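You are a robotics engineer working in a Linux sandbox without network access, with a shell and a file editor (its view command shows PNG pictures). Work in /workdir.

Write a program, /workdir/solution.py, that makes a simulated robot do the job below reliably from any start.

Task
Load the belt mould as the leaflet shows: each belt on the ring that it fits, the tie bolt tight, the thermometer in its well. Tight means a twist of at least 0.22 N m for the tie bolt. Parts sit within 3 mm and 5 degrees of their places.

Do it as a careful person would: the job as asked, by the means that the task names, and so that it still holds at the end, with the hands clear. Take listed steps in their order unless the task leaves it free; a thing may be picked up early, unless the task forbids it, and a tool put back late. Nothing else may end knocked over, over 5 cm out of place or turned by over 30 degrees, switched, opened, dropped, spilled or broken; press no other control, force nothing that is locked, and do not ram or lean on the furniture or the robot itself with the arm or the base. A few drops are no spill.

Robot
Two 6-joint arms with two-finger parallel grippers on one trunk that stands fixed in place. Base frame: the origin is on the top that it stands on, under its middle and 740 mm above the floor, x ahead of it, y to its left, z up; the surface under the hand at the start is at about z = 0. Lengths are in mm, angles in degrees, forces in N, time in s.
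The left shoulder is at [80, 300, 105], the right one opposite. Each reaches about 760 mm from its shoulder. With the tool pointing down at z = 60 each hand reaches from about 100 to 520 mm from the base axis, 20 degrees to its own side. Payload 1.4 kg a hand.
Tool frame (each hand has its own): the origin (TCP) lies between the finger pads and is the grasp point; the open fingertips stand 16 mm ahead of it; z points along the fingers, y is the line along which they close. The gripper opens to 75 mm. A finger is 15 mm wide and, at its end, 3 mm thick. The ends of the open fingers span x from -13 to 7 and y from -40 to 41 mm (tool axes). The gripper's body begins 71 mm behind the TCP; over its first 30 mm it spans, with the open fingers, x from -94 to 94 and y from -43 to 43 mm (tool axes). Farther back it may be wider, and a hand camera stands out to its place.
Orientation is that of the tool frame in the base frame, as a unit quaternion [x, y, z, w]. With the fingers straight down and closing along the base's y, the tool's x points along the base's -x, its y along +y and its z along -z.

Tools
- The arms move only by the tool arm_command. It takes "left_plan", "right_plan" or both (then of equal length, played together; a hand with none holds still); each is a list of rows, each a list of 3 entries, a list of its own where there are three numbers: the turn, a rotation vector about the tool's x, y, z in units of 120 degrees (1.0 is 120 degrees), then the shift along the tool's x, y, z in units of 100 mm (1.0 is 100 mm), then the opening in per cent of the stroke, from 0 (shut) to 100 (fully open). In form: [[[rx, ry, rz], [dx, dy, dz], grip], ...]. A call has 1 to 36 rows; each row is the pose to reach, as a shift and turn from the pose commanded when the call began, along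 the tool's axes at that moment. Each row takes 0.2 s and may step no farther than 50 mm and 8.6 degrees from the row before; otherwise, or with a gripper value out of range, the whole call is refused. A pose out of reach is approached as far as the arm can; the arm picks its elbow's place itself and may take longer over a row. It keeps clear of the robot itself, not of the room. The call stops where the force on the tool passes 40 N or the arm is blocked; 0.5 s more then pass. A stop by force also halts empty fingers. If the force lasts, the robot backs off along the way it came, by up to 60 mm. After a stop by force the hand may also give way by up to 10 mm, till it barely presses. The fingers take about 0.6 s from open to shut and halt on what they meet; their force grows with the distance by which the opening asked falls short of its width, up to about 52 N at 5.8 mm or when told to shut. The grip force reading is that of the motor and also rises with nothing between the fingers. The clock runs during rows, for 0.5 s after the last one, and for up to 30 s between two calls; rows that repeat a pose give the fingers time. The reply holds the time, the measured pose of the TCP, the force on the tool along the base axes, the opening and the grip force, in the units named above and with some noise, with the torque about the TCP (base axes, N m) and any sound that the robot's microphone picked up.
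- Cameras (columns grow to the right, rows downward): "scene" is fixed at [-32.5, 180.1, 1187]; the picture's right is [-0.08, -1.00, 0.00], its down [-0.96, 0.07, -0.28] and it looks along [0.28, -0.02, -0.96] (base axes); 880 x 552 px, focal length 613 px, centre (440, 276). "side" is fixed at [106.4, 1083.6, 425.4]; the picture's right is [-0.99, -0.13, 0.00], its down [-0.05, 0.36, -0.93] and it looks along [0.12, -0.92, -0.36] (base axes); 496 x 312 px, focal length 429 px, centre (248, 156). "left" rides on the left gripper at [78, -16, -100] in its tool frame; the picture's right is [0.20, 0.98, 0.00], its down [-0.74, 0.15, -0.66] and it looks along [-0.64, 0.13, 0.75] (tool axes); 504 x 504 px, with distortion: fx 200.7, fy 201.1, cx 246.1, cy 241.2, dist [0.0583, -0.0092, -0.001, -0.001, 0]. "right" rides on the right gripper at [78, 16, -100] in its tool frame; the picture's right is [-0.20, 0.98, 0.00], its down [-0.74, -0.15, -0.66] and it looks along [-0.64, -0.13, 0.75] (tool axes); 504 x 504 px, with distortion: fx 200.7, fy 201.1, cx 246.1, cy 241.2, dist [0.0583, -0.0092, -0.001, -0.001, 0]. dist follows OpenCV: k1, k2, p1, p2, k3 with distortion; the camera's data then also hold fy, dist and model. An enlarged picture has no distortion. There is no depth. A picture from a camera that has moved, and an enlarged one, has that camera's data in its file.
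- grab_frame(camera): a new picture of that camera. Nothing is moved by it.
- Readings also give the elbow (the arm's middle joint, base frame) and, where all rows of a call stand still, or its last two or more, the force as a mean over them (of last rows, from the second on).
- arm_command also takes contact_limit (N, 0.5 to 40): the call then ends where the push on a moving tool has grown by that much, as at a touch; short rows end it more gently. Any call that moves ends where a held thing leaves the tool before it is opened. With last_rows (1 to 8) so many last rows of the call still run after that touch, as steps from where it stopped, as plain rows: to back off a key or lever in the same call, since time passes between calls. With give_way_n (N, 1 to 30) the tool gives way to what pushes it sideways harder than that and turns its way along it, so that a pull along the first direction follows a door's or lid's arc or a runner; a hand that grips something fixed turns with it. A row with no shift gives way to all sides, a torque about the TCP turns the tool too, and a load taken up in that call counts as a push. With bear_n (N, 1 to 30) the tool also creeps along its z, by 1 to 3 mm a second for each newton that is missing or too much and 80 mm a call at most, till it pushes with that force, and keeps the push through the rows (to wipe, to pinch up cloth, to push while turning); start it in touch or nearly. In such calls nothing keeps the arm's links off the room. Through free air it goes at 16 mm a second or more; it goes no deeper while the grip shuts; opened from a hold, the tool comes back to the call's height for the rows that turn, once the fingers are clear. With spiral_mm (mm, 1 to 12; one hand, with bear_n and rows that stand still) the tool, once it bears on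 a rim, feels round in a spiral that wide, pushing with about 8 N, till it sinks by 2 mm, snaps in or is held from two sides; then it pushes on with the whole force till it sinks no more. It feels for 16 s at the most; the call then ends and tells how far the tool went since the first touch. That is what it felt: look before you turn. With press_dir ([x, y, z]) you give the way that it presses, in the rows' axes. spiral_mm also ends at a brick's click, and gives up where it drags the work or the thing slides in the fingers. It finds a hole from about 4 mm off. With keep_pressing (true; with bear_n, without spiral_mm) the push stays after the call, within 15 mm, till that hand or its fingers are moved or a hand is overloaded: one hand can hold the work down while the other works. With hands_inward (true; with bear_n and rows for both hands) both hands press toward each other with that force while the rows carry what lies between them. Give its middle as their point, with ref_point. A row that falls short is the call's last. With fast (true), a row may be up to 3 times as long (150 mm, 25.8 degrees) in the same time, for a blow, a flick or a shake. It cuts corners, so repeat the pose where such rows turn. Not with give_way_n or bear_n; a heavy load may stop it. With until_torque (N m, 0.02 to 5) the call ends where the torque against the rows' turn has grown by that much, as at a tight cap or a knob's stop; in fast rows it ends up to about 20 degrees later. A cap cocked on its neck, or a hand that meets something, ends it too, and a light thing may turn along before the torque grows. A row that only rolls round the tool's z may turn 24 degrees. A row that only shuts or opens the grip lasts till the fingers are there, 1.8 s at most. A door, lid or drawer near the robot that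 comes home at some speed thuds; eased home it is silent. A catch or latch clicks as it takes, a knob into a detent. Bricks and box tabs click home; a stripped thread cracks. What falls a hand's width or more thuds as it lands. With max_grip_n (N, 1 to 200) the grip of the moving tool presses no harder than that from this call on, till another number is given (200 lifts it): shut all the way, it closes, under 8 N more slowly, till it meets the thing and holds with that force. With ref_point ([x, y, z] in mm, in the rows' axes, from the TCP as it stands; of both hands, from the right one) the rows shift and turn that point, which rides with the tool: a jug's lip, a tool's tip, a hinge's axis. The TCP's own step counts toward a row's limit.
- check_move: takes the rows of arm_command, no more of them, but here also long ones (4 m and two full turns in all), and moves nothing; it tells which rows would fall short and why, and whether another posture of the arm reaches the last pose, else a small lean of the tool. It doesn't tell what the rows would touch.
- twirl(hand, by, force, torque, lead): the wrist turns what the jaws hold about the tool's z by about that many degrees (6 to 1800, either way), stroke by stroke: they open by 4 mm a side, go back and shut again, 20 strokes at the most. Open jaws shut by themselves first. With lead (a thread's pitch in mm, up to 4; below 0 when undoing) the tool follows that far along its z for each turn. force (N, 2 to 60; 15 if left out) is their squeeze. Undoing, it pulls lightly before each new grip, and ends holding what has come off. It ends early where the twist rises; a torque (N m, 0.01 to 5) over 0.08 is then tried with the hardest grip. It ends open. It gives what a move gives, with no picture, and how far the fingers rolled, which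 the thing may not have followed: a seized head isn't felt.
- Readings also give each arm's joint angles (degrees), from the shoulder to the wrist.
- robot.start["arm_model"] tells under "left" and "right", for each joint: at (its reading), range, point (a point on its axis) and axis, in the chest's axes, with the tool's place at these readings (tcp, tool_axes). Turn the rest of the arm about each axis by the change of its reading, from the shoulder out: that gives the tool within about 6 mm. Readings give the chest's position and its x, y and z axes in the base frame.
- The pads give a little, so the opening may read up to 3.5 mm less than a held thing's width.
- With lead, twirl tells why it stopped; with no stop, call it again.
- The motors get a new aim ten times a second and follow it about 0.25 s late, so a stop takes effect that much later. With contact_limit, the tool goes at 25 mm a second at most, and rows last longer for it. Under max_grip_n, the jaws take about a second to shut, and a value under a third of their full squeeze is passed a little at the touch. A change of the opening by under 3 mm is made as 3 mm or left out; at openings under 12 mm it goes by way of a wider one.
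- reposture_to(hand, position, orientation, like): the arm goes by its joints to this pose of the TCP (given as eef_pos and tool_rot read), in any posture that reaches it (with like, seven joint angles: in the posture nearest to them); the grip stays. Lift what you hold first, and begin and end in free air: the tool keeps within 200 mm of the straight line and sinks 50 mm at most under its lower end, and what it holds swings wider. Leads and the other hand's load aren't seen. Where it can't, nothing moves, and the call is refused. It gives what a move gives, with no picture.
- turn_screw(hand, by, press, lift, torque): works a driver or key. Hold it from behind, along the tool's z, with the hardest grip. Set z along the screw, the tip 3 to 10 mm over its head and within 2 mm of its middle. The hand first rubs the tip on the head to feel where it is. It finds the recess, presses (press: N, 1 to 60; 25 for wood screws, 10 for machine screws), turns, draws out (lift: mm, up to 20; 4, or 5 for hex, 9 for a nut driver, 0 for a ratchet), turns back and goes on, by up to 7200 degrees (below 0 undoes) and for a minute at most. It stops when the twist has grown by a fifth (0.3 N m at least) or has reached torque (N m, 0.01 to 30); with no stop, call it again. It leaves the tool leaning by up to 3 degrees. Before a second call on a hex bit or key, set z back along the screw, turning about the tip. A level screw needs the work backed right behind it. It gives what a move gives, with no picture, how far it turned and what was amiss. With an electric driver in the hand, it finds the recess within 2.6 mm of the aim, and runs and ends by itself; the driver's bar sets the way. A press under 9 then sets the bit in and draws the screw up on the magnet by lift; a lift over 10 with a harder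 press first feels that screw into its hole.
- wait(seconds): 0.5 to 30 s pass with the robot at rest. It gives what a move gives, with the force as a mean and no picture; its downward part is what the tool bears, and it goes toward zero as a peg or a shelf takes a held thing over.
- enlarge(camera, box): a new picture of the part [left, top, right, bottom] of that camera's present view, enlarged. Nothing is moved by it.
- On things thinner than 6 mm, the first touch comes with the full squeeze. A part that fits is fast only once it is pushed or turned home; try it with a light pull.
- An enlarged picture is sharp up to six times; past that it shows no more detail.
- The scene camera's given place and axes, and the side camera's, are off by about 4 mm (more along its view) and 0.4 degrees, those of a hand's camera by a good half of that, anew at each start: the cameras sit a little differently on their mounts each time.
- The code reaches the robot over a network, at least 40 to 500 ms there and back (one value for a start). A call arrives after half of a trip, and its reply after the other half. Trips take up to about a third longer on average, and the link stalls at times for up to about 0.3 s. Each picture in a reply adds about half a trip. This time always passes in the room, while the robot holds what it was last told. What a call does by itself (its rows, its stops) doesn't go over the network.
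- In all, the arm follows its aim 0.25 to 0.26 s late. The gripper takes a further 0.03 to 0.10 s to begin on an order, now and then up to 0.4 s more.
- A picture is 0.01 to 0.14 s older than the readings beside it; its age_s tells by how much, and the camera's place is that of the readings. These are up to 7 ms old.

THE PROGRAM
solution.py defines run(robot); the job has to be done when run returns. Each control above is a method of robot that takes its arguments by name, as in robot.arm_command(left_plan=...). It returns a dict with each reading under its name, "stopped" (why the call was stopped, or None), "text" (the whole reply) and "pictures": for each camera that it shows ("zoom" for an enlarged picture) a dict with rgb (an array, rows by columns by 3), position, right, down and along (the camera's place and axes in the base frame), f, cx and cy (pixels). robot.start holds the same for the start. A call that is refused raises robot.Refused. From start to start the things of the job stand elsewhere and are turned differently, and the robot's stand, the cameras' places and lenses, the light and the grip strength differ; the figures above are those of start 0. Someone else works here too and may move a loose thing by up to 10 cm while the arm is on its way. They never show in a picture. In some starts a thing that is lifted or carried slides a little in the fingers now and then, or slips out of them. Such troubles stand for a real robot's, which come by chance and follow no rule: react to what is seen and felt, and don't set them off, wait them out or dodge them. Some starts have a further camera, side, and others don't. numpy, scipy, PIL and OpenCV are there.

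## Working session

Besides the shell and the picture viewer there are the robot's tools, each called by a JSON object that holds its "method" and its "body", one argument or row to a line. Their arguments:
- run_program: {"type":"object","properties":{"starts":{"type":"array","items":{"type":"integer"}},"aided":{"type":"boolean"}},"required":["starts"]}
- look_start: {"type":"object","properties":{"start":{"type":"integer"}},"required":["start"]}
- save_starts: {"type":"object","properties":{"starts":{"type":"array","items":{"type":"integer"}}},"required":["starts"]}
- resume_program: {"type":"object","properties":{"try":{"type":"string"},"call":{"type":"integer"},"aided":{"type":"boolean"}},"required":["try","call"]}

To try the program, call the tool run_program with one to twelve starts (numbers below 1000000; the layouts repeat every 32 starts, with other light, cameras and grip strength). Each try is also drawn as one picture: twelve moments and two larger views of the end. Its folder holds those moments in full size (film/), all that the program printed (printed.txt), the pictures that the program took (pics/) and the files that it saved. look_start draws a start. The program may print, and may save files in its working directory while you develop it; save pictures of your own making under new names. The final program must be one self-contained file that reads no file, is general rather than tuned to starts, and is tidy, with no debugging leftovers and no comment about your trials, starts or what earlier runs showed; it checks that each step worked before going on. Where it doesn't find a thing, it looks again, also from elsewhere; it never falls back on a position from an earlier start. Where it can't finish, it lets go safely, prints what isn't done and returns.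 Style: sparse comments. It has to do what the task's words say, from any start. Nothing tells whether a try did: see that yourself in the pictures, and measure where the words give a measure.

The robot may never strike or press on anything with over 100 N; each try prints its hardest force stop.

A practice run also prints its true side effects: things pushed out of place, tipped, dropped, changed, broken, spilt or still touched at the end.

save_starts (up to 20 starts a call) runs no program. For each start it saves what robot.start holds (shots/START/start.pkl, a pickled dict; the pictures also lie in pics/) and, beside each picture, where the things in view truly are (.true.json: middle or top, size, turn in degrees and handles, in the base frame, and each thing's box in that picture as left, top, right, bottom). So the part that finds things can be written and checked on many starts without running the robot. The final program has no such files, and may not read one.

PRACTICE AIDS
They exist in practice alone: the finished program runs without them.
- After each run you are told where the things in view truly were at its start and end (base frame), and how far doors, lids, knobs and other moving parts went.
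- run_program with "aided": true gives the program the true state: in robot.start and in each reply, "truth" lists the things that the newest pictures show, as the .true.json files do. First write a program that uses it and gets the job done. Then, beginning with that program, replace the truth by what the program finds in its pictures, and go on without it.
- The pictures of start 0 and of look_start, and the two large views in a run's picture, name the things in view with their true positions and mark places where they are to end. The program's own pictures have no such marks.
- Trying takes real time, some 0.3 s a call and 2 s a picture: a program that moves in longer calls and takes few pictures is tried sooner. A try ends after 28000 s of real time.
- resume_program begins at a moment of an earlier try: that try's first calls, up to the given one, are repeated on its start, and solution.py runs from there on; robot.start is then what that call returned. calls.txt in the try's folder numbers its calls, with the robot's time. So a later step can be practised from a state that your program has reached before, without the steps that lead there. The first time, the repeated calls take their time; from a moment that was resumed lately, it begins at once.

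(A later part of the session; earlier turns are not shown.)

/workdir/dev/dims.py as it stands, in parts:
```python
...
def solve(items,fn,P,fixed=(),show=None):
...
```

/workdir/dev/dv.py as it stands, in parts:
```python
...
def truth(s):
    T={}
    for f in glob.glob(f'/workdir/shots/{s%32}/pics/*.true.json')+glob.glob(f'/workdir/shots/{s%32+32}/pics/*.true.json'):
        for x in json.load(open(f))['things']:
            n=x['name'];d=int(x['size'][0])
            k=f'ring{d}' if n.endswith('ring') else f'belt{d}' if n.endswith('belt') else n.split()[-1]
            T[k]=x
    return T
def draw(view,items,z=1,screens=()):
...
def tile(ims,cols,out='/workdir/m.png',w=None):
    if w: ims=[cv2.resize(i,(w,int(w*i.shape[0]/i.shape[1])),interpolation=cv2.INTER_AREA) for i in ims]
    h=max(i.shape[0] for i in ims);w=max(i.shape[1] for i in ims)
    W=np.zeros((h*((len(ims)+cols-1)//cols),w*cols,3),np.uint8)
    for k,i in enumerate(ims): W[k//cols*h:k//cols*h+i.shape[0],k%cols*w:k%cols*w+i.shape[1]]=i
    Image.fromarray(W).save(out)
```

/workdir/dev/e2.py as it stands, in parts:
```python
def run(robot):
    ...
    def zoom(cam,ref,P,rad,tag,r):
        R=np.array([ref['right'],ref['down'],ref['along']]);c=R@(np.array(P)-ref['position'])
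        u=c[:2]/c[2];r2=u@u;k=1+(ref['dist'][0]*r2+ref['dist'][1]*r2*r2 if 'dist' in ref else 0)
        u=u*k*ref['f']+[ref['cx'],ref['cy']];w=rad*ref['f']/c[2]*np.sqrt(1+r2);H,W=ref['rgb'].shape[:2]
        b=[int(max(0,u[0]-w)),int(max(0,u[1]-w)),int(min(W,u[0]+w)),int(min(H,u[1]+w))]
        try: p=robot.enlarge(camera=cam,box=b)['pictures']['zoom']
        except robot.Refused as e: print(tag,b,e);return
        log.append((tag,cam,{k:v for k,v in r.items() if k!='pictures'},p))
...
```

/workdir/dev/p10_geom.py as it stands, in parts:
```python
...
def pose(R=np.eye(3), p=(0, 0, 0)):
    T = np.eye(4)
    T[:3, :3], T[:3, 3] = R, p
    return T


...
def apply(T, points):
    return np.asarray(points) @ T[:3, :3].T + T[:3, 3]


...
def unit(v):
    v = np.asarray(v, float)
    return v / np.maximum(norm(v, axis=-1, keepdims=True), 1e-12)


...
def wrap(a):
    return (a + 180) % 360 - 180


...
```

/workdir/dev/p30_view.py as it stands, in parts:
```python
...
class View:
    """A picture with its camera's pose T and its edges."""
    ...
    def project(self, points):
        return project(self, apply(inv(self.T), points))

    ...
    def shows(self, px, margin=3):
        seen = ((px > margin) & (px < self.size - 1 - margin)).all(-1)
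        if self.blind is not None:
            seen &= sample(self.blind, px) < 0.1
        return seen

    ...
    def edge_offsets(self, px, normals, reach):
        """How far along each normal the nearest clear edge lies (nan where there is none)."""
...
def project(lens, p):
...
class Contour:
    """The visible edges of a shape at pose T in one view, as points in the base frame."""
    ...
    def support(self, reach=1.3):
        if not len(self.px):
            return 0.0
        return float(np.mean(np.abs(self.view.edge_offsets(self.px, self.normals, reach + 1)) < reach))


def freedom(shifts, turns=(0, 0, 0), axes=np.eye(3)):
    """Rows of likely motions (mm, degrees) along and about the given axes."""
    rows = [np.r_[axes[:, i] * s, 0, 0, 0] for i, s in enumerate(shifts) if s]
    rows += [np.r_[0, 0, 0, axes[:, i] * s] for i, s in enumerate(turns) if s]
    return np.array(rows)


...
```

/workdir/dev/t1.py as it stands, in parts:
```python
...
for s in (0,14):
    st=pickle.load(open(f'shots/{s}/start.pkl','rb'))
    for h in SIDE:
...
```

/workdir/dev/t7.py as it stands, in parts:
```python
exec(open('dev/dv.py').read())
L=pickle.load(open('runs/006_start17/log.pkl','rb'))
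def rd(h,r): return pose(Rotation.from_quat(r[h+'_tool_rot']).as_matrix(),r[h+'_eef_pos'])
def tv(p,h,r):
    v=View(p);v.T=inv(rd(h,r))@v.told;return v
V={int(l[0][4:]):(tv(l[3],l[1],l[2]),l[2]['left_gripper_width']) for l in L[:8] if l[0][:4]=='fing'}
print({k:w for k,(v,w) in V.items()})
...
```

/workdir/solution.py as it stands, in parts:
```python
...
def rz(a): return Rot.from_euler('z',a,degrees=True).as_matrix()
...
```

```bash
cd /workdir; cat > dev/t8.py <<'E'
exec(open('dev/dv.py').read())
L=pickle.load(open('runs/006_start17/log.pkl','rb'))
def rd(h,r): return pose(Rotation.from_quat(r[h+'_tool_rot']).as_matrix(),r[h+'_eef_pos'])
def tv(p,h,r):
    v=View(p);v.T=inv(rd(h,r))@v.told;return v
class Wire:
    def __init__(s,P,w): s.P=P;s.w=w
    def hides(s,p,e): return np.zeros(len(p),bool)
    def edges(s,eye,step,n=(16,7,3,20,20)):
        P=[];D=[]
        for sg in(1,-1):
            Q=(s.P+[0,s.w/2,0])*[1,sg,1]
            for a,b,k in zip(Q,Q[1:],n):
                t=np.linspace(.15,.85,k)[:,None];P.append(a+t*(b-a));D.append(np.tile(unit(b-a),(k,1)))
        return np.vstack(P),np.vstack(D)
P=np.array([(-32,1.5,-20),(-7.7,0.2,13.4),(2.6,0,14),(2.7,2.8,14.3),(5.5,6.7,-16),(6,22,-56)],float)
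G=[[(tv(l[3],l[1],l[2]),l[2][l[1]+'_gripper_width']) for l in L[:16] if l[0] in('fing100','fing66','fing33') and l[1]==h] for h in('left','right')]
for s in list(range(35))+[40]:
    if s==26: continue
    st=pickle.load(open(f'shots/{s}/start.pkl','rb'))
    for h in('left','right'): G.append([(tv(st['pictures'][h],h,st),st[h+'_gripper_width'])])
X=np.zeros((len(G),6))
for i,g in enumerate(G):
    f=Fit([g[0][0]],Wire(P,g[0][1]),np.eye(4),freedom((3,3,3),(.25,.25,.25)));X[i]=f.x*[3,3,3,.25,.25,.25]
P0=P.copy()
for reach in (4,3,3,2,2,1.5,1.5):
    J=[];r=[];n=P.size
    for i,g in enumerate(G):
        for v,w in g:
            f=lambda P,x:v.project(apply(pose(rot(x[3:]),x[:3]),Wire(P,w).edges(0,0)[0]))
            px=f(P,X[i]);p,t=Wire(P,w).edges(0,0);t=unit(v.project(apply(pose(rot(X[i,3:]),X[i,:3]),p+.1*t))-px);N=np.c_[-t[:,1],t[:,0]]
            o=v.edge_offsets(px,N,reach*(2 if i<2 else 1));ok=~np.isnan(o)&v.shows(px)
            j=np.zeros((len(px),n+X.size))
            for k in range(n): j[:,k]=((f(P+np.eye(n)[k].reshape(-1,3)*.01,X[i])-px)*N).sum(1)*100
            for k in range(6): j[:,n+6*i+k]=((f(P,X[i]+np.eye(6)[k]*.01)-px)*N).sum(1)*100
            J.append(j[ok]);r.append(o[ok])
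    J=np.vstack(J);r=np.concatenate(r);x=np.zeros(J.shape[1]);pr=np.r_[np.full(n,1/25),np.tile(1/np.array([2,2,2,.2,.2,.2])**2,len(G))];cur=np.r_[(P-P0).ravel(),X.ravel()]
    for _ in range(4):
        w=1/(1+((r-J@x)/(0.35*reach))**2)**2*.5;x=np.linalg.solve((J.T*w)@J+np.diag(pr),(J.T*w)@r-pr*cur)
    P+=x[:n].reshape(-1,3);X+=x[n:].reshape(-1,6)
print(P,np.median(np.abs(r)));print(X[:2],X[2+2*17:4+2*17],X.mean(0),X.std(0),np.abs(X).max(0))
su=[Contour(g[0][0],Wire(P,g[0][1]),pose(rot(x[3:]),x[:3])).support() for g,x in zip(G,X)];print(np.sort(su)[[0,1,2,5,35]])
tile([draw(v,[(Wire(P,w),pose(rot(X[i,3:]),X[i,:3]))]) for i in(0,1) for v,w in G[i][::2]][:3],3)
E
python3 dev/t8.py
```

```text
[[-33.38   0.75 -18.83]
 [ -6.5   -0.39  12.09]
 [  4.97   0.2   14.49]
 [  5.9    2.61  13.78]
 [  6.24   7.3  -13.54]
 [  6.46  24.51 -54.95]] 0.09224364776353519
[[-2.48 -0.42 -0.73  0.17 -0.03  0.07]
 [-0.9  -0.47 -1.75  0.21  0.05 -0.16]] [[-2.72 -0.74 -1.22  0.09 -0.   -0.04]
 [-1.4  -0.44 -1.54  0.1  -0.02 -0.05]] [ 0.01 -0.2   0.01 -0.    0.    0.  ] [1.96 1.34 2.12 0.08 0.03 0.04] [5.12 3.66 5.45 0.21 0.07 0.16]
[0.45 0.81 0.85 0.93 0.98]
```

View /workdir/m.png

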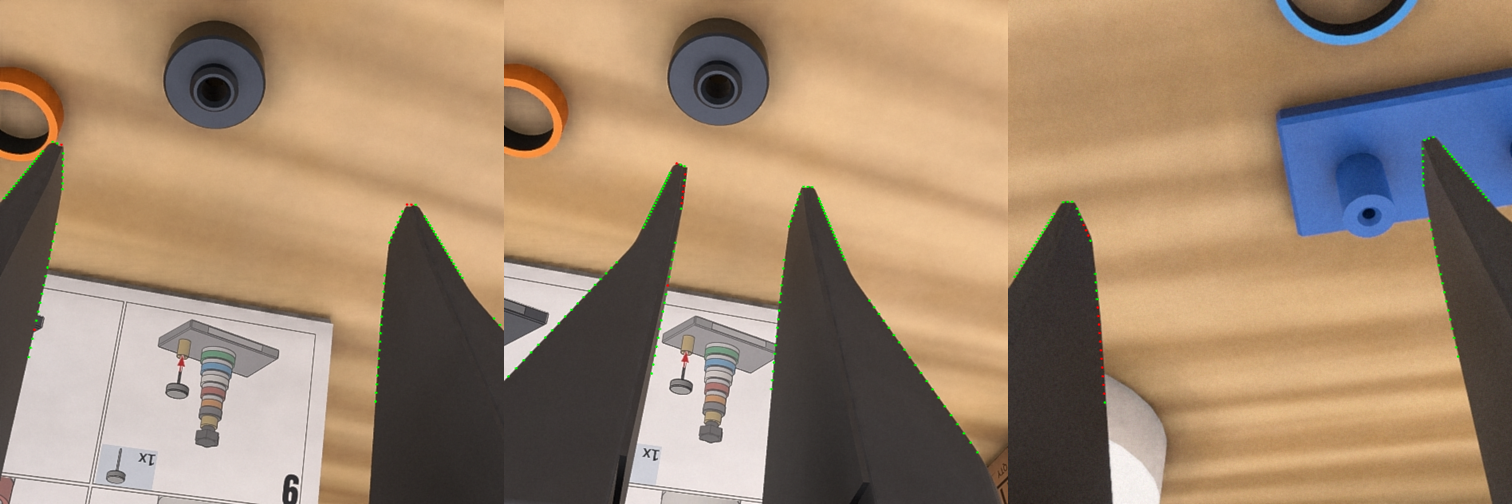

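```bash
cd /workdir
cat > dev/t9.py <<'E'
exec(open('dev/dv.py').read())
seen=set()
for s in range(32):
    if s==26: continue
    t=truth(s);b=t.get('base')
    o=[]
    for k in t:
        if k[:4] not in('ring','belt','cove','coll','ther','bolt','base','hold') or k in('belting','belts'):
            if k not in seen: print(t[k]);seen.add(k)
            if b: o.append((k,(rz(-b['yaw'])@(np.array(t[k]['centre'])-b['centre']))[:2].round().tolist(),wrap(t[k]['yaw']-b['yaw'])))
    if o or not b: print(s,o,'' if b else 'nobase')
E
python3 dev/t9.py; ls -la --time-style=full-iso runs/005_start*/solution.py runs/005_start*/film.png | cut -c30-
```

```text
{'name': 'medium box of flat belts', 'centre': [223.0, 506.0, 50.0], 'size': [200.0, 140.0, 100.0], 'yaw': -42.0, 'tilt': 0, 'foot_top_z': [0.0, 100.0], 'box': [346, 25, 515, 289]}
1 [('belts', [-550.0, 361.0], 3.0)] 
{'name': 'leaflet', 'centre': [492.0, 173.0, 133.0], 'size': [420.0, 193.0, 265.0], 'yaw': -49.0, 'tilt': 0, 'foot_top_z': [0.0, 265.0], 'box': [-26, -31, 227, 454]}
9 [] nobase
{'name': 'roll of belting', 'centre': [240.0, -424.0, 20.0], 'size': [160.0, 156.0, 40.0], 'yaw': 45.0, 'tilt': 0, 'foot_top_z': [0.0, 40.0]}
10 [('belting', [581.0, 315.0], -180.0)] 
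13 [] nobase
14 [] nobase
18 [] nobase
22 [('leaflet', [-11.0, 317.0], -2.0)] 
27 [('belting', [580.0, 315.0], -180.0)] 
810 1970-01-01 00:00:00.000000000 +0000 runs/005_start0/film.png
083 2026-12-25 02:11:44.754476710 +0000 runs/005_start0/solution.py
947 1970-01-01 00:00:00.000000000 +0000 runs/005_start2/film.png
083 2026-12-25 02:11:44.116012723 +0000 runs/005_start2/solution.py
167 1970-01-01 00:00:00.000000000 +0000 runs/005_start32/film.png
083 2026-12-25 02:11:44.831373825 +0000 runs/005_start32/solution.py
```

```bash
cd /workdir; ls; ls dev; wc -l dev/*.py
```

```text
dev
m.png
m2.png
mont.py
pics
runs
shots
solution.py
start0
summ.py
base0.py
cal0.pkl
cal2.pkl
cal32.pkl
dims.py
dv.py
e1.py
e2.py
k0.py
p10_geom.py
p20_shapes.py
p30_view.py
t1.py
t2.py
t3.py
t4.py
t5.py
t6.py
t7.py
t8.py
t9.py
   61 dev/base0.py
   52 dev/dims.py
   29 dev/dv.py
   22 dev/e1.py
   45 dev/e2.py
   31 dev/k0.py
   87 dev/p10_geom.py
  102 dev/p20_shapes.py
  244 dev/p30_view.py
    6 dev/t1.py
   16 dev/t2.py
   37 dev/t3.py
   37 dev/t4.py
    3 dev/t5.py
   26 dev/t6.py
   15 dev/t7.py
   43 dev/t8.py
   11 dev/t9.py
  867 total
```

```bash
cd /workdir; cat dev/p10_geom.py dev/p20_shapes.py dev/p30_view.py
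```

```text
"""Loads the belt mould: rings with their belts, cover, collar, tie bolt, thermometer."""
import cv2
import numpy as np
from scipy.optimize import least_squares
from scipy.spatial.transform import Rotation

UP = np.array([0.0, 0.0, 1.0])
inv = np.linalg.inv
norm = np.linalg.norm


# ---------------------------------------------------------------- geometry

def rx(a):
    c, s = np.cos(np.radians(a)), np.sin(np.radians(a))
    return np.array([[1, 0, 0], [0, c, -s], [0, s, c]])


def ry(a):
    c, s = np.cos(np.radians(a)), np.sin(np.radians(a))
    return np.array([[c, 0, s], [0, 1, 0], [-s, 0, c]])


def rz(a):
    c, s = np.cos(np.radians(a)), np.sin(np.radians(a))
    return np.array([[c, -s, 0], [s, c, 0], [0, 0, 1]])


def rot(vector):
    return Rotation.from_rotvec(vector, degrees=True).as_matrix()


def rotvec(R):
    return Rotation.from_matrix(R).as_rotvec(degrees=True)


def pose(R=np.eye(3), p=(0, 0, 0)):
    T = np.eye(4)
    T[:3, :3], T[:3, 3] = R, p
    return T


def shift(x=0.0, y=0.0, z=0.0):
    return pose(p=(x, y, z))


def apply(T, points):
    return np.asarray(points) @ T[:3, :3].T + T[:3, 3]


def about(R, point):
    return pose(R, point - R @ point)


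def unit(v):
    v = np.asarray(v, float)
    return v / np.maximum(norm(v, axis=-1, keepdims=True), 1e-12)


def angle(a, b):
    return np.degrees(np.arccos(np.clip(unit(a) @ unit(b), -1, 1)))


def bearing(v):
    return np.degrees(np.arctan2(v[1], v[0]))


def wrap(a):
    return (a + 180) % 360 - 180


def swing(a, b):
    """The least rotation that takes direction a to direction b."""
    axis = np.cross(a, b)
    if norm(axis) < 1e-9:
        axis = np.cross(a, [0.6, 0.8, 0.01])
    return rot(unit(axis) * angle(a, b))


def blend(A, B, t):
    R = A[:3, :3] @ rot(rotvec(A[:3, :3].T @ B[:3, :3]) * t)
    return pose(R, A[:3, 3] + (B[:3, 3] - A[:3, 3]) * t)


def gap(A, B):
    return norm(A[:3, 3] - B[:3, 3]), norm(rotvec(A[:3, :3].T @ B[:3, :3]))


# ---------------------------------------------------------------- shapes

class Solid:
    """A rigid shape that knows its visible edges and what it hides."""

    def hides(self, points, eye):
        ray = unit(eye - points)
        along = ((self.centre - points) * ray).sum(1)
        half = self.bound ** 2 - norm(points + along[:, None] * ray - self.centre, axis=1) ** 2
        half = np.sqrt(np.maximum(half, 0))
        near, far = np.maximum(along - half, 0.3), np.minimum(along + half, norm(eye - points, axis=1))
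        hidden = np.zeros(len(points), bool)
        i = np.flatnonzero(far > near)
        t = near[i, None] + (far - near)[i, None] * np.linspace(0, 1, 48) ** 1.7
        hidden[i] = self.inside(points[i, None] + t[..., None] * ray[i, None]).any(1)
        return hidden


class Lathe(Solid):
    """A solid of revolution about z, from its outline of (radius, height)."""

    def __init__(self, outline, faint=()):
        self.outline = np.array(outline, float)
        self.faint = faint
        self.radius, self.top = self.outline.max(0)
        self.foot = self.outline[:, 1].min()
        self.centre = np.array([0, 0, (self.top + self.foot) / 2])
        self.bound = np.hypot(self.radius, (self.top - self.foot) / 2)
        size = ((self.top - self.foot) * 10 + 5, self.radius * 10 + 5)
        section = np.zeros(np.int32(size), np.uint8)
        cv2.fillPoly(section, [np.int32(np.round((self.outline - [0, self.foot]) * 10 + [0, 2]))], 1)
        self.section = cv2.erode(section, np.ones((3, 3), np.uint8)) > 0

    def inside(self, p):
        r = np.clip(np.hypot(p[..., 0], p[..., 1]) * 10 + 0.5, 0, self.section.shape[1] - 1)
        z = np.clip((p[..., 2] - self.foot) * 10 + 2.5, 0, self.section.shape[0] - 1)
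        return self.section[z.astype(int), r.astype(int)]

    def edges(self, eye, step):
        points, tangents = [], []
        facing = np.arctan2(eye[1], eye[0])
        for i, (r, z) in enumerate(self.outline):
            if r > 0 and i not in self.faint:
                a = facing + np.linspace(0, 2 * np.pi, max(12, int(2 * np.pi * r / step)), endpoint=False)
                points.append(np.c_[r * np.cos(a), r * np.sin(a), np.full(len(a), z)])
                tangents.append(np.c_[-np.sin(a), np.cos(a), 0 * a])
            r2, z2 = self.outline[(i + 1) % len(self.outline)]
            if r == r2 and z2 - z > 2 and 0 < r < np.hypot(eye[0], eye[1]):
                h = np.linspace(z, z2, max(2, int((z2 - z) / step)) + 2)[1:-1]
                for a in facing + np.arccos(r / np.hypot(eye[0], eye[1])) * np.array([1, -1]):
                    points.append(np.c_[np.full(len(h), r * np.cos(a)), np.full(len(h), r * np.sin(a)), h])
                    tangents.append(np.tile(UP, (len(h), 1)))
        return np.vstack(points), np.vstack(tangents)


class Block(Solid):
    """A box that stands on z = 0, with a bevel round its top."""

    def __init__(self, length, width, height, bevel=0.0):
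        self.half = np.array([length, width, height]) / 2
        self.bevel = bevel
        self.centre = np.array([0, 0, height / 2])
        self.bound = norm(self.half)

    def inside(self, p):
        d = self.half - np.abs(p - self.centre)
        return (d.min(-1) > 0.1) & (d[..., :2].min(-1) + d[..., 2] > self.bevel + 0.2)

    def edges(self, eye, step):
        points, tangents = [], []
        height, b = 2 * self.half[2], self.bevel
        signs = np.array([[1, 1], [-1, 1], [-1, -1], [1, -1], [1, 1]])
        for inset, z in {(b, height), (0, height - b), (0, b)}:
            corners = np.c_[signs * (self.half[:2] - inset), np.full(5, z)]
            for a, c in zip(corners, corners[1:]):
                t = np.linspace(0.04, 0.96, max(3, int(norm(c - a) / step / 2)))[:, None]
                points.append(a + t * (c - a))
                tangents.append(np.tile(unit(c - a), (len(t), 1)))
        return np.vstack(points), np.vstack(tangents)


class Body:
    """Solids fixed to one another."""

    def __init__(self, *members):
        self.members = [m if isinstance(m, tuple) else (m, np.eye(4)) for m in members]

    def hides(self, points, eye):
        hidden = np.zeros(len(points), bool)
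        for solid, T in self.members:
            hidden |= solid.hides(apply(inv(T), points), apply(inv(T), eye))
        return hidden

    def edges(self, eye, step):
        points, tangents = [], []
        for solid, T in self.members:
            p, t = solid.edges(apply(inv(T), eye), step)
            points.append(apply(T, p))
            tangents.append(t @ T[:3, :3].T)
        return np.vstack(points), np.vstack(tangents)


# ---------------------------------------------------------------- pictures

def sample(image, px):
    flat = px.reshape(-1, 2).astype(np.float32)
    padded = np.resize(flat, (-(-len(flat) // 1024), 1024, 2))
    values = cv2.remap(image, padded, None, cv2.INTER_LINEAR)
    return values.reshape(-1, *image.shape[2:])[:len(flat)].reshape(*px.shape[:-1], *image.shape[2:])


class View:
    """A picture with its camera's pose T and its edges."""

    def __init__(self, picture, T=None):
        self.rgb = np.ascontiguousarray(picture['rgb'])
        self.size = np.array(self.rgb.shape[1::-1])
        axes = np.array([picture['right'], picture['down'], picture['along']]).T
        self.told = pose(rot(rotvec(axes)), picture['position'])
        self.T = self.told if T is None else T
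        self.f = np.array([picture['f'], picture.get('fy', picture['f'])])
        self.c = np.array([picture['cx'], picture['cy']]) - 0.5
        self.dist = picture.get('dist')
        self.blind = None
        self.lab = cv2.cvtColor(self.rgb.astype(np.float32) / 255, cv2.COLOR_RGB2Lab)
        smooth = np.dstack([cv2.GaussianBlur(self.lab[..., i], (0, 0), s) * w
                            for i, (s, w) in enumerate([(0.9, 1), (1.1, 0.7), (1.1, 0.7)])])
        self.gx = cv2.Scharr(smooth, -1, 1, 0) / 32
        self.gy = cv2.Scharr(smooth, -1, 0, 1) / 32
        a, b = (self.gx ** 2 - self.gy ** 2).sum(2), 2 * (self.gx * self.gy).sum(2)
        power = np.hypot(a, b) + 1e-9
        strength = np.sqrt(power)
        self.floor = float(np.clip(2.5 * np.median(strength), 0.45, 1.3))
        theta = np.arctan2(b, a) / 2
        x, y = np.meshgrid(*[np.arange(n, dtype=np.float32) for n in self.size])
        ahead = cv2.remap(strength, x + np.cos(theta), y + np.sin(theta), cv2.INTER_LINEAR)
        behind = cv2.remap(strength, x - np.cos(theta), y - np.sin(theta), cv2.INTER_LINEAR)
        weight = np.clip(strength / self.floor - 1, 0, 1) * (strength >= ahead) * (strength > behind)
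        self.ridges = np.dstack([weight * a / power, weight * b / power]).astype(np.float32)
        self.blurred = {}

    @property
    def eye(self):
        return self.T[:3, 3]

    def project(self, points):
        return project(self, apply(inv(self.T), points))

    def rays(self, px):
        xy = (np.asarray(px, float) - self.c) / self.f
        if self.dist is not None:
            flat = cv2.undistortPoints(xy.reshape(-1, 1, 2), np.eye(3), np.array(self.dist, float))
            xy = flat.reshape(xy.shape)
        return np.concatenate([xy, np.ones_like(xy[..., :1])], -1) @ self.T[:3, :3].T

    def ground(self, px, z=0.0):
        ray = self.rays(px)
        return self.eye + ray * ((z - self.eye[2]) / ray[..., 2:])

    def scale(self, point):
        """Pixels per mm at a point."""
        return self.f[0] / max(apply(inv(self.T), point)[2], 20.0)

    def shows(self, px, margin=3):
        seen = ((px > margin) & (px < self.size - 1 - margin)).all(-1)
        if self.blind is not None:
            seen &= sample(self.blind, px) < 0.1
        return seen

    def oriented(self, sigma):
        if sigma not in self.blurred:
            self.blurred[sigma] = cv2.GaussianBlur(self.ridges, (0, 0), sigma) * np.float32(2.5 * sigma)
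        return self.blurred[sigma]

    def edge_offsets(self, px, normals, reach):
        """How far along each normal the nearest clear edge lies (nan where there is none)."""
        steps = np.arange(-np.ceil(reach) - 1, np.ceil(reach) + 1.1, 0.5)
        at = px[:, None] + steps[:, None] * normals[:, None]
        gx, gy = sample(self.gx, at), sample(self.gy, at)
        nx, ny = normals[:, 0, None, None], normals[:, 1, None, None]
        across, lengthwise = norm(gx * nx + gy * ny, axis=2), norm(gy * nx - gx * ny, axis=2)
        left, mid, right = across[:, :-4], across[:, 2:-2], across[:, 4:]
        peak = (mid >= across[:, 1:-3]) & (mid > across[:, 3:-1]) & (mid > self.floor)
        peak &= lengthwise[:, 2:-2] < 0.6 * mid
        merit = peak * np.minimum(mid / self.floor, 4) ** 0.5 * np.exp(-(steps[2:-2] / reach) ** 2 * 2)
        best = np.arange(len(px)), merit.argmax(1)
        bend = np.minimum(left[best] - 2 * mid[best] + right[best], -1e-6)
        fine = np.clip(0.5 * (left[best] - right[best]) / bend, -0.5, 0.5)
        return np.where(merit[best] > 0, steps[2:-2][best[1]] + fine, np.nan)


def project(lens, p):
    xy = p[..., :2] / np.maximum(p[..., 2:], 1.0)
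    if lens.dist is not None:
        k1, k2, p1, p2, k3 = lens.dist
        xy = np.clip(xy, -2, 2)
        x, y, r2 = xy[..., 0], xy[..., 1], np.minimum((xy ** 2).sum(-1), 4.0)
        k = 1 + r2 * (k1 + r2 * (k2 + r2 * k3))
        xy = np.stack([x * k + 2 * p1 * x * y + p2 * (r2 + 2 * x * x),
                       y * k + 2 * p2 * x * y + p1 * (r2 + 2 * y * y)], -1)
    return xy * lens.f + lens.c


class Contour:
    """The visible edges of a shape at pose T in one view, as points in the base frame."""

    def __init__(self, view, shape, T, screens=(), spacing=5.0, most=700, margin=3):
        self.view = view
        eye = apply(inv(T), view.eye)
        p, t = shape.edges(eye, max(spacing / view.scale(T[:3, 3]), 0.6))
        keep = np.linspace(0, len(p) - 1, min(len(p), 2 * most)).astype(int)
        keep = keep[~shape.hides(p[keep], eye)]
        self.whole = max(len(keep), 1)
        p, t = apply(T, p[keep]), t[keep] @ T[:3, :3].T
        px = view.project(p)
        keep = view.shows(px, margin) if len(p) else np.zeros(0, bool)
        for screen, S in screens:
            keep &= ~screen.hides(apply(inv(S), p), apply(inv(S), view.eye))
        self.points, self.px = p[keep], px[keep]
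        along = unit(view.project(self.points + 0.1 * t[keep]) - self.px)
        self.normals = np.c_[-along[:, 1], along[:, 0]]
        self.double = np.c_[self.normals[:, 0] ** 2 - self.normals[:, 1] ** 2,
                            2 * self.normals[:, 0] * self.normals[:, 1]].astype(np.float32)
        self.share = len(self.points) / self.whole

    def scores(self, px, sigma, every=1):
        """How well the picture's edges match, for many placings px of these points."""
        match = (sample(self.view.oriented(sigma), px) * self.double[::every]).sum(-1)
        return np.clip(match, -0.3, 1.0).mean(-1)

    def support(self, reach=1.3):
        if not len(self.px):
            return 0.0
        return float(np.mean(np.abs(self.view.edge_offsets(self.px, self.normals, reach + 1)) < reach))


def freedom(shifts, turns=(0, 0, 0), axes=np.eye(3)):
    """Rows of likely motions (mm, degrees) along and about the given axes."""
    rows = [np.r_[axes[:, i] * s, 0, 0, 0] for i, s in enumerate(shifts) if s]
    rows += [np.r_[0, 0, 0, axes[:, i] * s] for i, s in enumerate(turns) if s]
    return np.array(rows)


def moved(points, motions, pivot):
    R = Rotation.from_rotvec(motions[:, 3:], degrees=True).as_matrix()
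    return (points - pivot) @ R.transpose(0, 2, 1) + pivot + motions[:, None, :3]


def displaced(T, motion, pivot):
    return shift(*motion[:3]) @ about(rot(motion[3:]), pivot) @ T


class Fit:
    """A shape's pose found from the edges in one or more views."""

    def __init__(self, views, shape, T, free, screens=(), pivot=None, search=True):
        self.views, self.shape, self.free, self.screens = views, shape, free, screens
        self.pivot = T[:3, 3].copy() if pivot is None else pivot
        self.start = self.T = T
        self.support = self.share = 0.0
        self.sigma = np.ones(len(free))
        seeds = self.search() if search else [np.zeros(len(free))]
        for x in seeds:
            found = self.refine(x)
            if found and found[0] * found[1] ** 0.3 > self.support * self.share ** 0.3:
                self.support, self.share, self.x, self.sigma = found
                self.T = self.at(self.x)

    def at(self, x):
        return displaced(self.start, x @ self.free, self.pivot)

    def contours(self, x, **options):
        found = [Contour(v, self.shape, self.at(x), self.screens, **options) for v in self.views]
        return [c for c in found if len(c.px) >= 8]

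    def placed(self, contour, x, xs, every=1):
        rest = apply(self.start @ inv(self.at(x)), contour.points[::every])
        return contour.view.project(moved(rest, xs @ self.free, self.pivot))

    def search(self):
        """Particles over the free motions, on ever sharper edges; gives a few distinct poses."""
        n = len(self.free)
        x = np.zeros(n)
        contours = self.contours(x, most=250)
        if not contours:
            return []
        slopes = []
        for c in contours:
            px = self.placed(c, x, np.vstack([x, 0.01 * np.eye(n)]))
            slopes.append(((px[1:] - px[0]) * c.normals).sum(-1).T * 100)
        slopes = np.vstack(slopes)
        stiffness = slopes.T @ slopes / len(slopes)
        widest = np.sqrt(np.linalg.eigvalsh(stiffness)[-1])
        blurs = [s for s in (12.0, 8.0, 5.0, 3.0) if s < widest / 2.5] + [2.0, 1.3]
        random = np.random.default_rng(0)
        xs = random.normal(size=(4000, n))
        xs[0] = 0
        for level, blur in enumerate(blurs):
            jitter = np.linalg.cholesky(inv(stiffness / blur ** 2 + 4 * np.eye(n)))
            if level:
                x = xs[0]
                contours = self.contours(x, most=250) or contours
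            for _ in range(3):
                every = 2 if len(xs) > 2000 else 1
                merit = sum(c.scores(self.placed(c, x, xs, every), blur, every) for c in contours)
                merit = merit / len(contours) - 0.006 * (xs ** 2).sum(1)
                elite = self.distinct(xs[np.argsort(-merit)[:300]], stiffness, 0.8 * blur, 24)
                children = np.repeat(elite, 24, 0)
                xs = np.vstack([elite, children + random.normal(size=children.shape) @ jitter.T * 0.7])
        return self.distinct(elite, stiffness, 2.0, 3)

    @staticmethod
    def distinct(xs, stiffness, apart, most):
        kept = []
        while len(xs) and len(kept) < most:
            kept.append(xs[0])
            d = xs - xs[0]
            xs = xs[((d @ stiffness) * d).sum(1) > apart ** 2]
        return np.array(kept)

    def refine(self, x):
        n = len(x)
        for reach in (3.5, 2.5, 2.0, 1.5):
            contours = self.contours(x)
            if not contours:
                return None
            J, offsets = [], []
            for c in contours:
                px = self.placed(c, x, x + np.vstack([np.zeros(n), 0.01 * np.eye(n)]))
                J.append(((px[1:] - px[0]) * c.normals).sum(-1).T * 100)
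                offsets.append(c.view.edge_offsets(c.px, c.normals, reach))
            J, offsets = np.vstack(J), np.concatenate(offsets)
            J, offsets = J[~np.isnan(offsets)], offsets[~np.isnan(offsets)]
            step = np.zeros(n)
            for _ in range(4):
                weight = 1 / (1 + ((offsets - J @ step) / (0.35 * reach)) ** 2) ** 2 * 0.3
                H = (J.T * weight) @ J + np.eye(n)
                step = np.linalg.solve(H, (J.T * weight) @ offsets - x)
            x = x + step
        contours = self.contours(x)
        if not contours:
            return None
        support = np.average([c.support() for c in contours], weights=[len(c.px) for c in contours])
        return support, max(c.share for c in contours), x, np.sqrt(np.diag(inv(H)))
```

```bash
cd /workdir; cat dev/dv.py dev/base0.py; cat dev/t8.py
```

```text
import json,pickle,glob,sys,time,os
from PIL import Image
for f in sorted(glob.glob('/workdir/dev/p[0-9][0-9]_*.py')): exec(compile(open(f).read(),f,'exec'))
np.set_printoptions(precision=2,suppress=True,linewidth=170)
def loadpic(f):
    d=json.load(open(f[:-4]+'.json'));d['rgb']=np.array(Image.open(f).convert('RGB'));return d
def truth(s):
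    T={}
    for f in glob.glob(f'/workdir/shots/{s%32}/pics/*.true.json')+glob.glob(f'/workdir/shots/{s%32+32}/pics/*.true.json'):
        for x in json.load(open(f))['things']:
            n=x['name'];d=int(x['size'][0])
            k=f'ring{d}' if n.endswith('ring') else f'belt{d}' if n.endswith('belt') else n.split()[-1]
            T[k]=x
    return T
def draw(view,items,z=1,screens=()):
    im=cv2.resize(view.rgb,None,fx=z,fy=z,interpolation=cv2.INTER_CUBIC)
    for sh,T in items:
        c=Contour(view,sh,T,screens)
        if not len(c.px): continue
        o=view.edge_offsets(c.px,c.normals,2.3)
        for p,k in zip(c.px,o):
            cv2.circle(im,tuple(np.int32(((p+.5)*z-.5)*16)),10,(0,255,0) if abs(k)<1.3 else (255,0,0),-1,cv2.LINE_AA,4)
    return im
def tile(ims,cols,out='/workdir/m.png',w=None):
    if w: ims=[cv2.resize(i,(w,int(w*i.shape[0]/i.shape[1])),interpolation=cv2.INTER_AREA) for i in ims]
    h=max(i.shape[0] for i in ims);w=max(i.shape[1] for i in ims)
    W=np.zeros((h*((len(ims)+cols-1)//cols),w*cols,3),np.uint8)
    for k,i in enumerate(ims): W[k//cols*h:k//cols*h+i.shape[0],k%cols*w:k%cols*w+i.shape[1]]=i
    Image.fromarray(W).save(out)
import numpy as np, pickle
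from scipy.spatial.transform import Rotation as Rot
def rx(a): return Rot.from_euler('x',a,degrees=True).as_matrix()
def ry(a): return Rot.from_euler('y',a,degrees=True).as_matrix()
def rz(a): return Rot.from_euler('z',a,degrees=True).as_matrix()
def pose(R=np.eye(3),p=(0,0,0)):
    T=np.eye(4);T[:3,:3]=R;T[:3,3]=p;return T
SIDE={'left':1,'right':-1}
def frames(h,q):
    # q in right-arm sense
    F=[pose(rz(q[0]),(60,300*SIDE[h],64))]
    F.append(F[-1]@pose(ry(q[1]),(20,0,41)))
    F.append(F[-1]@pose(ry(q[2]-90),(0,0,264)))
    F.append(F[-1]@pose(ry(q[3]),(245,0,60)))
    F.append(F[-1]@pose(rz(90-q[4]),(74,0,0)))
    F.append(F[-1]@pose(rx(q[5])))
    F.append(F[-1]@pose(ry(90),(166.27,0,-44)))
    return F
def fk(h,q): return frames(h,q)[-1]
def joints(h,r):
    q=np.array(r[h+'_joint angles'])[[0,1,3,4,5,6]]
    if h=='left': q=q*[-1,1,1,1,-1,-1]+[0,0,0,0,180,0]
    return q
def reading(h,r): return pose(Rot.from_quat(r[h+'_tool_rot']).as_matrix(),r[h+'_eef_pos'])
def ik(h,T):
    R=T[:3,:3];W=T[:3,3]-R@[44,0,166.27]-[60,300*SIDE[h],105]
    q1=np.degrees(np.arctan2(W[1],W[0]));M=rz(-q1)@R@ry(-90)
    a=M[:,0];s=np.degrees(np.arcsin(np.clip(a[1],-1,1)));p=np.degrees(np.arctan2(-a[2],a[0]))
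    N=rz(-s)@ry(-p)@M;q6=np.degrees(np.arctan2(N[2,1],N[1,1]))
    u=np.hypot(W[0],W[1])-20-74*np.cos(np.radians(p));v=W[2]+74*np.sin(np.radians(p))
    L=np.hypot(245,60);d=np.hypot(u,v);c=(d*d-264**2-L*L)/(2*264*L)
    if abs(c)>1: return None
    e=np.arccos(c);q2=np.degrees(np.arctan2(u,v)-np.arctan2(L*np.sin(e),264+L*c));q3=np.degrees(e+np.arctan2(60,245))
    return np.array([q1,q2,q3,p-q2-q3+90,90-s,q6])
def down(x,y,z,yaw=0,tilt=0):
    return pose(rz(yaw)@ry(180-tilt),(x,y,z))
class Arm:
    def __init__(s,robot,h,r):
        s.robot=robot;s.h=h;s.r=r;s.cmd=reading(h,r);s.grip=100
    def rows(s,Ts,grip=None):
        if grip is not None: s.grip=grip
        I=np.linalg.inv(s.cmd);out=[]
        for T in Ts:
            D=I@T;out.append([(Rot.from_matrix(D[:3,:3]).as_rotvec(degrees=True)/120).tolist(),(D[:3,3]/100).tolist(),s.grip])
        return out
    def play(s,Ts,grip=None,**k):
        for i in range(0,len(Ts),36):
            s.r=s.robot.arm_command(**{s.h+'_plan':s.rows(Ts[i:i+36],grip)},**k);s.cmd=Ts[i:i+36][-1]
            if s.r['stopped'] or 'reach' in s.r['text']: print('!!',s.r['stopped'],[l for l in s.r['text'].split('\n') if 'reach' in l])
        return s.r
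    def jmove(s,T,step=35,hold=1):
        a,b=ik(s.h,s.cmd),ik(s.h,T)
        n=1
        while True:
            Ts=[fk(s.h,a+(b-a)*k/n) for k in range(n+1)]
            if all(np.linalg.norm(A[:3,3]-B[:3,3])<step and Rot.from_matrix(A[:3,:3].T@B[:3,:3]).magnitude()<0.14 for A,B in zip(Ts,Ts[1:])): break
            n+=1
        return s.play(Ts[1:]+[Ts[-1]]*hold)
    def sync(s,T):
        s.r=s.robot.reposture_to(hand=s.h,position=T[:3,3].tolist(),orientation=Rot.from_matrix(T[:3,:3]).as_quat().tolist());s.cmd=T
        return s.r
exec(open('dev/dv.py').read())
L=pickle.load(open('runs/006_start17/log.pkl','rb'))
def rd(h,r): return pose(Rotation.from_quat(r[h+'_tool_rot']).as_matrix(),r[h+'_eef_pos'])
def tv(p,h,r):
    v=View(p);v.T=inv(rd(h,r))@v.told;return v
class Wire:
    def __init__(s,P,w): s.P=P;s.w=w
    def hides(s,p,e): return np.zeros(len(p),bool)
    def edges(s,eye,step,n=(16,7,3,20,20)):
        P=[];D=[]
        for sg in(1,-1):
            Q=(s.P+[0,s.w/2,0])*[1,sg,1]
            for a,b,k in zip(Q,Q[1:],n):
                t=np.linspace(.15,.85,k)[:,None];P.append(a+t*(b-a));D.append(np.tile(unit(b-a),(k,1)))
        return np.vstack(P),np.vstack(D)
P=np.array([(-32,1.5,-20),(-7.7,0.2,13.4),(2.6,0,14),(2.7,2.8,14.3),(5.5,6.7,-16),(6,22,-56)],float)
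G=[[(tv(l[3],l[1],l[2]),l[2][l[1]+'_gripper_width']) for l in L[:16] if l[0] in('fing100','fing66','fing33') and l[1]==h] for h in('left','right')]
for s in list(range(35))+[40]:
    if s==26: continue
    st=pickle.load(open(f'shots/{s}/start.pkl','rb'))
    for h in('left','right'): G.append([(tv(st['pictures'][h],h,st),st[h+'_gripper_width'])])
X=np.zeros((len(G),6))
for i,g in enumerate(G):
    f=Fit([g[0][0]],Wire(P,g[0][1]),np.eye(4),freedom((3,3,3),(.25,.25,.25)));X[i]=f.x*[3,3,3,.25,.25,.25]
P0=P.copy()
for reach in (4,3,3,2,2,1.5,1.5):
    J=[];r=[];n=P.size
    for i,g in enumerate(G):
        for v,w in g:
            f=lambda P,x:v.project(apply(pose(rot(x[3:]),x[:3]),Wire(P,w).edges(0,0)[0]))
            px=f(P,X[i]);p,t=Wire(P,w).edges(0,0);t=unit(v.project(apply(pose(rot(X[i,3:]),X[i,:3]),p+.1*t))-px);N=np.c_[-t[:,1],t[:,0]]
            o=v.edge_offsets(px,N,reach*(2 if i<2 else 1));ok=~np.isnan(o)&v.shows(px)
            j=np.zeros((len(px),n+X.size))
            for k in range(n): j[:,k]=((f(P+np.eye(n)[k].reshape(-1,3)*.01,X[i])-px)*N).sum(1)*100
            for k in range(6): j[:,n+6*i+k]=((f(P,X[i]+np.eye(6)[k]*.01)-px)*N).sum(1)*100
            J.append(j[ok]);r.append(o[ok])
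    J=np.vstack(J);r=np.concatenate(r);x=np.zeros(J.shape[1]);pr=np.r_[np.full(n,1/25),np.tile(1/np.array([2,2,2,.2,.2,.2])**2,len(G))];cur=np.r_[(P-P0).ravel(),X.ravel()]
    for _ in range(4):
        w=1/(1+((r-J@x)/(0.35*reach))**2)**2*.5;x=np.linalg.solve((J.T*w)@J+np.diag(pr),(J.T*w)@r-pr*cur)
    P+=x[:n].reshape(-1,3);X+=x[n:].reshape(-1,6)
print(P,np.median(np.abs(r)));print(X[:2],X[2+2*17:4+2*17],X.mean(0),X.std(0),np.abs(X).max(0))
su=[Contour(g[0][0],Wire(P,g[0][1]),pose(rot(x[3:]),x[:3])).support() for g,x in zip(G,X)];print(np.sort(su)[[0,1,2,5,35]])
tile([draw(v,[(Wire(P,w),pose(rot(X[i,3:]),X[i,:3]))]) for i in(0,1) for v,w in G[i][::2]][:3],3)
```

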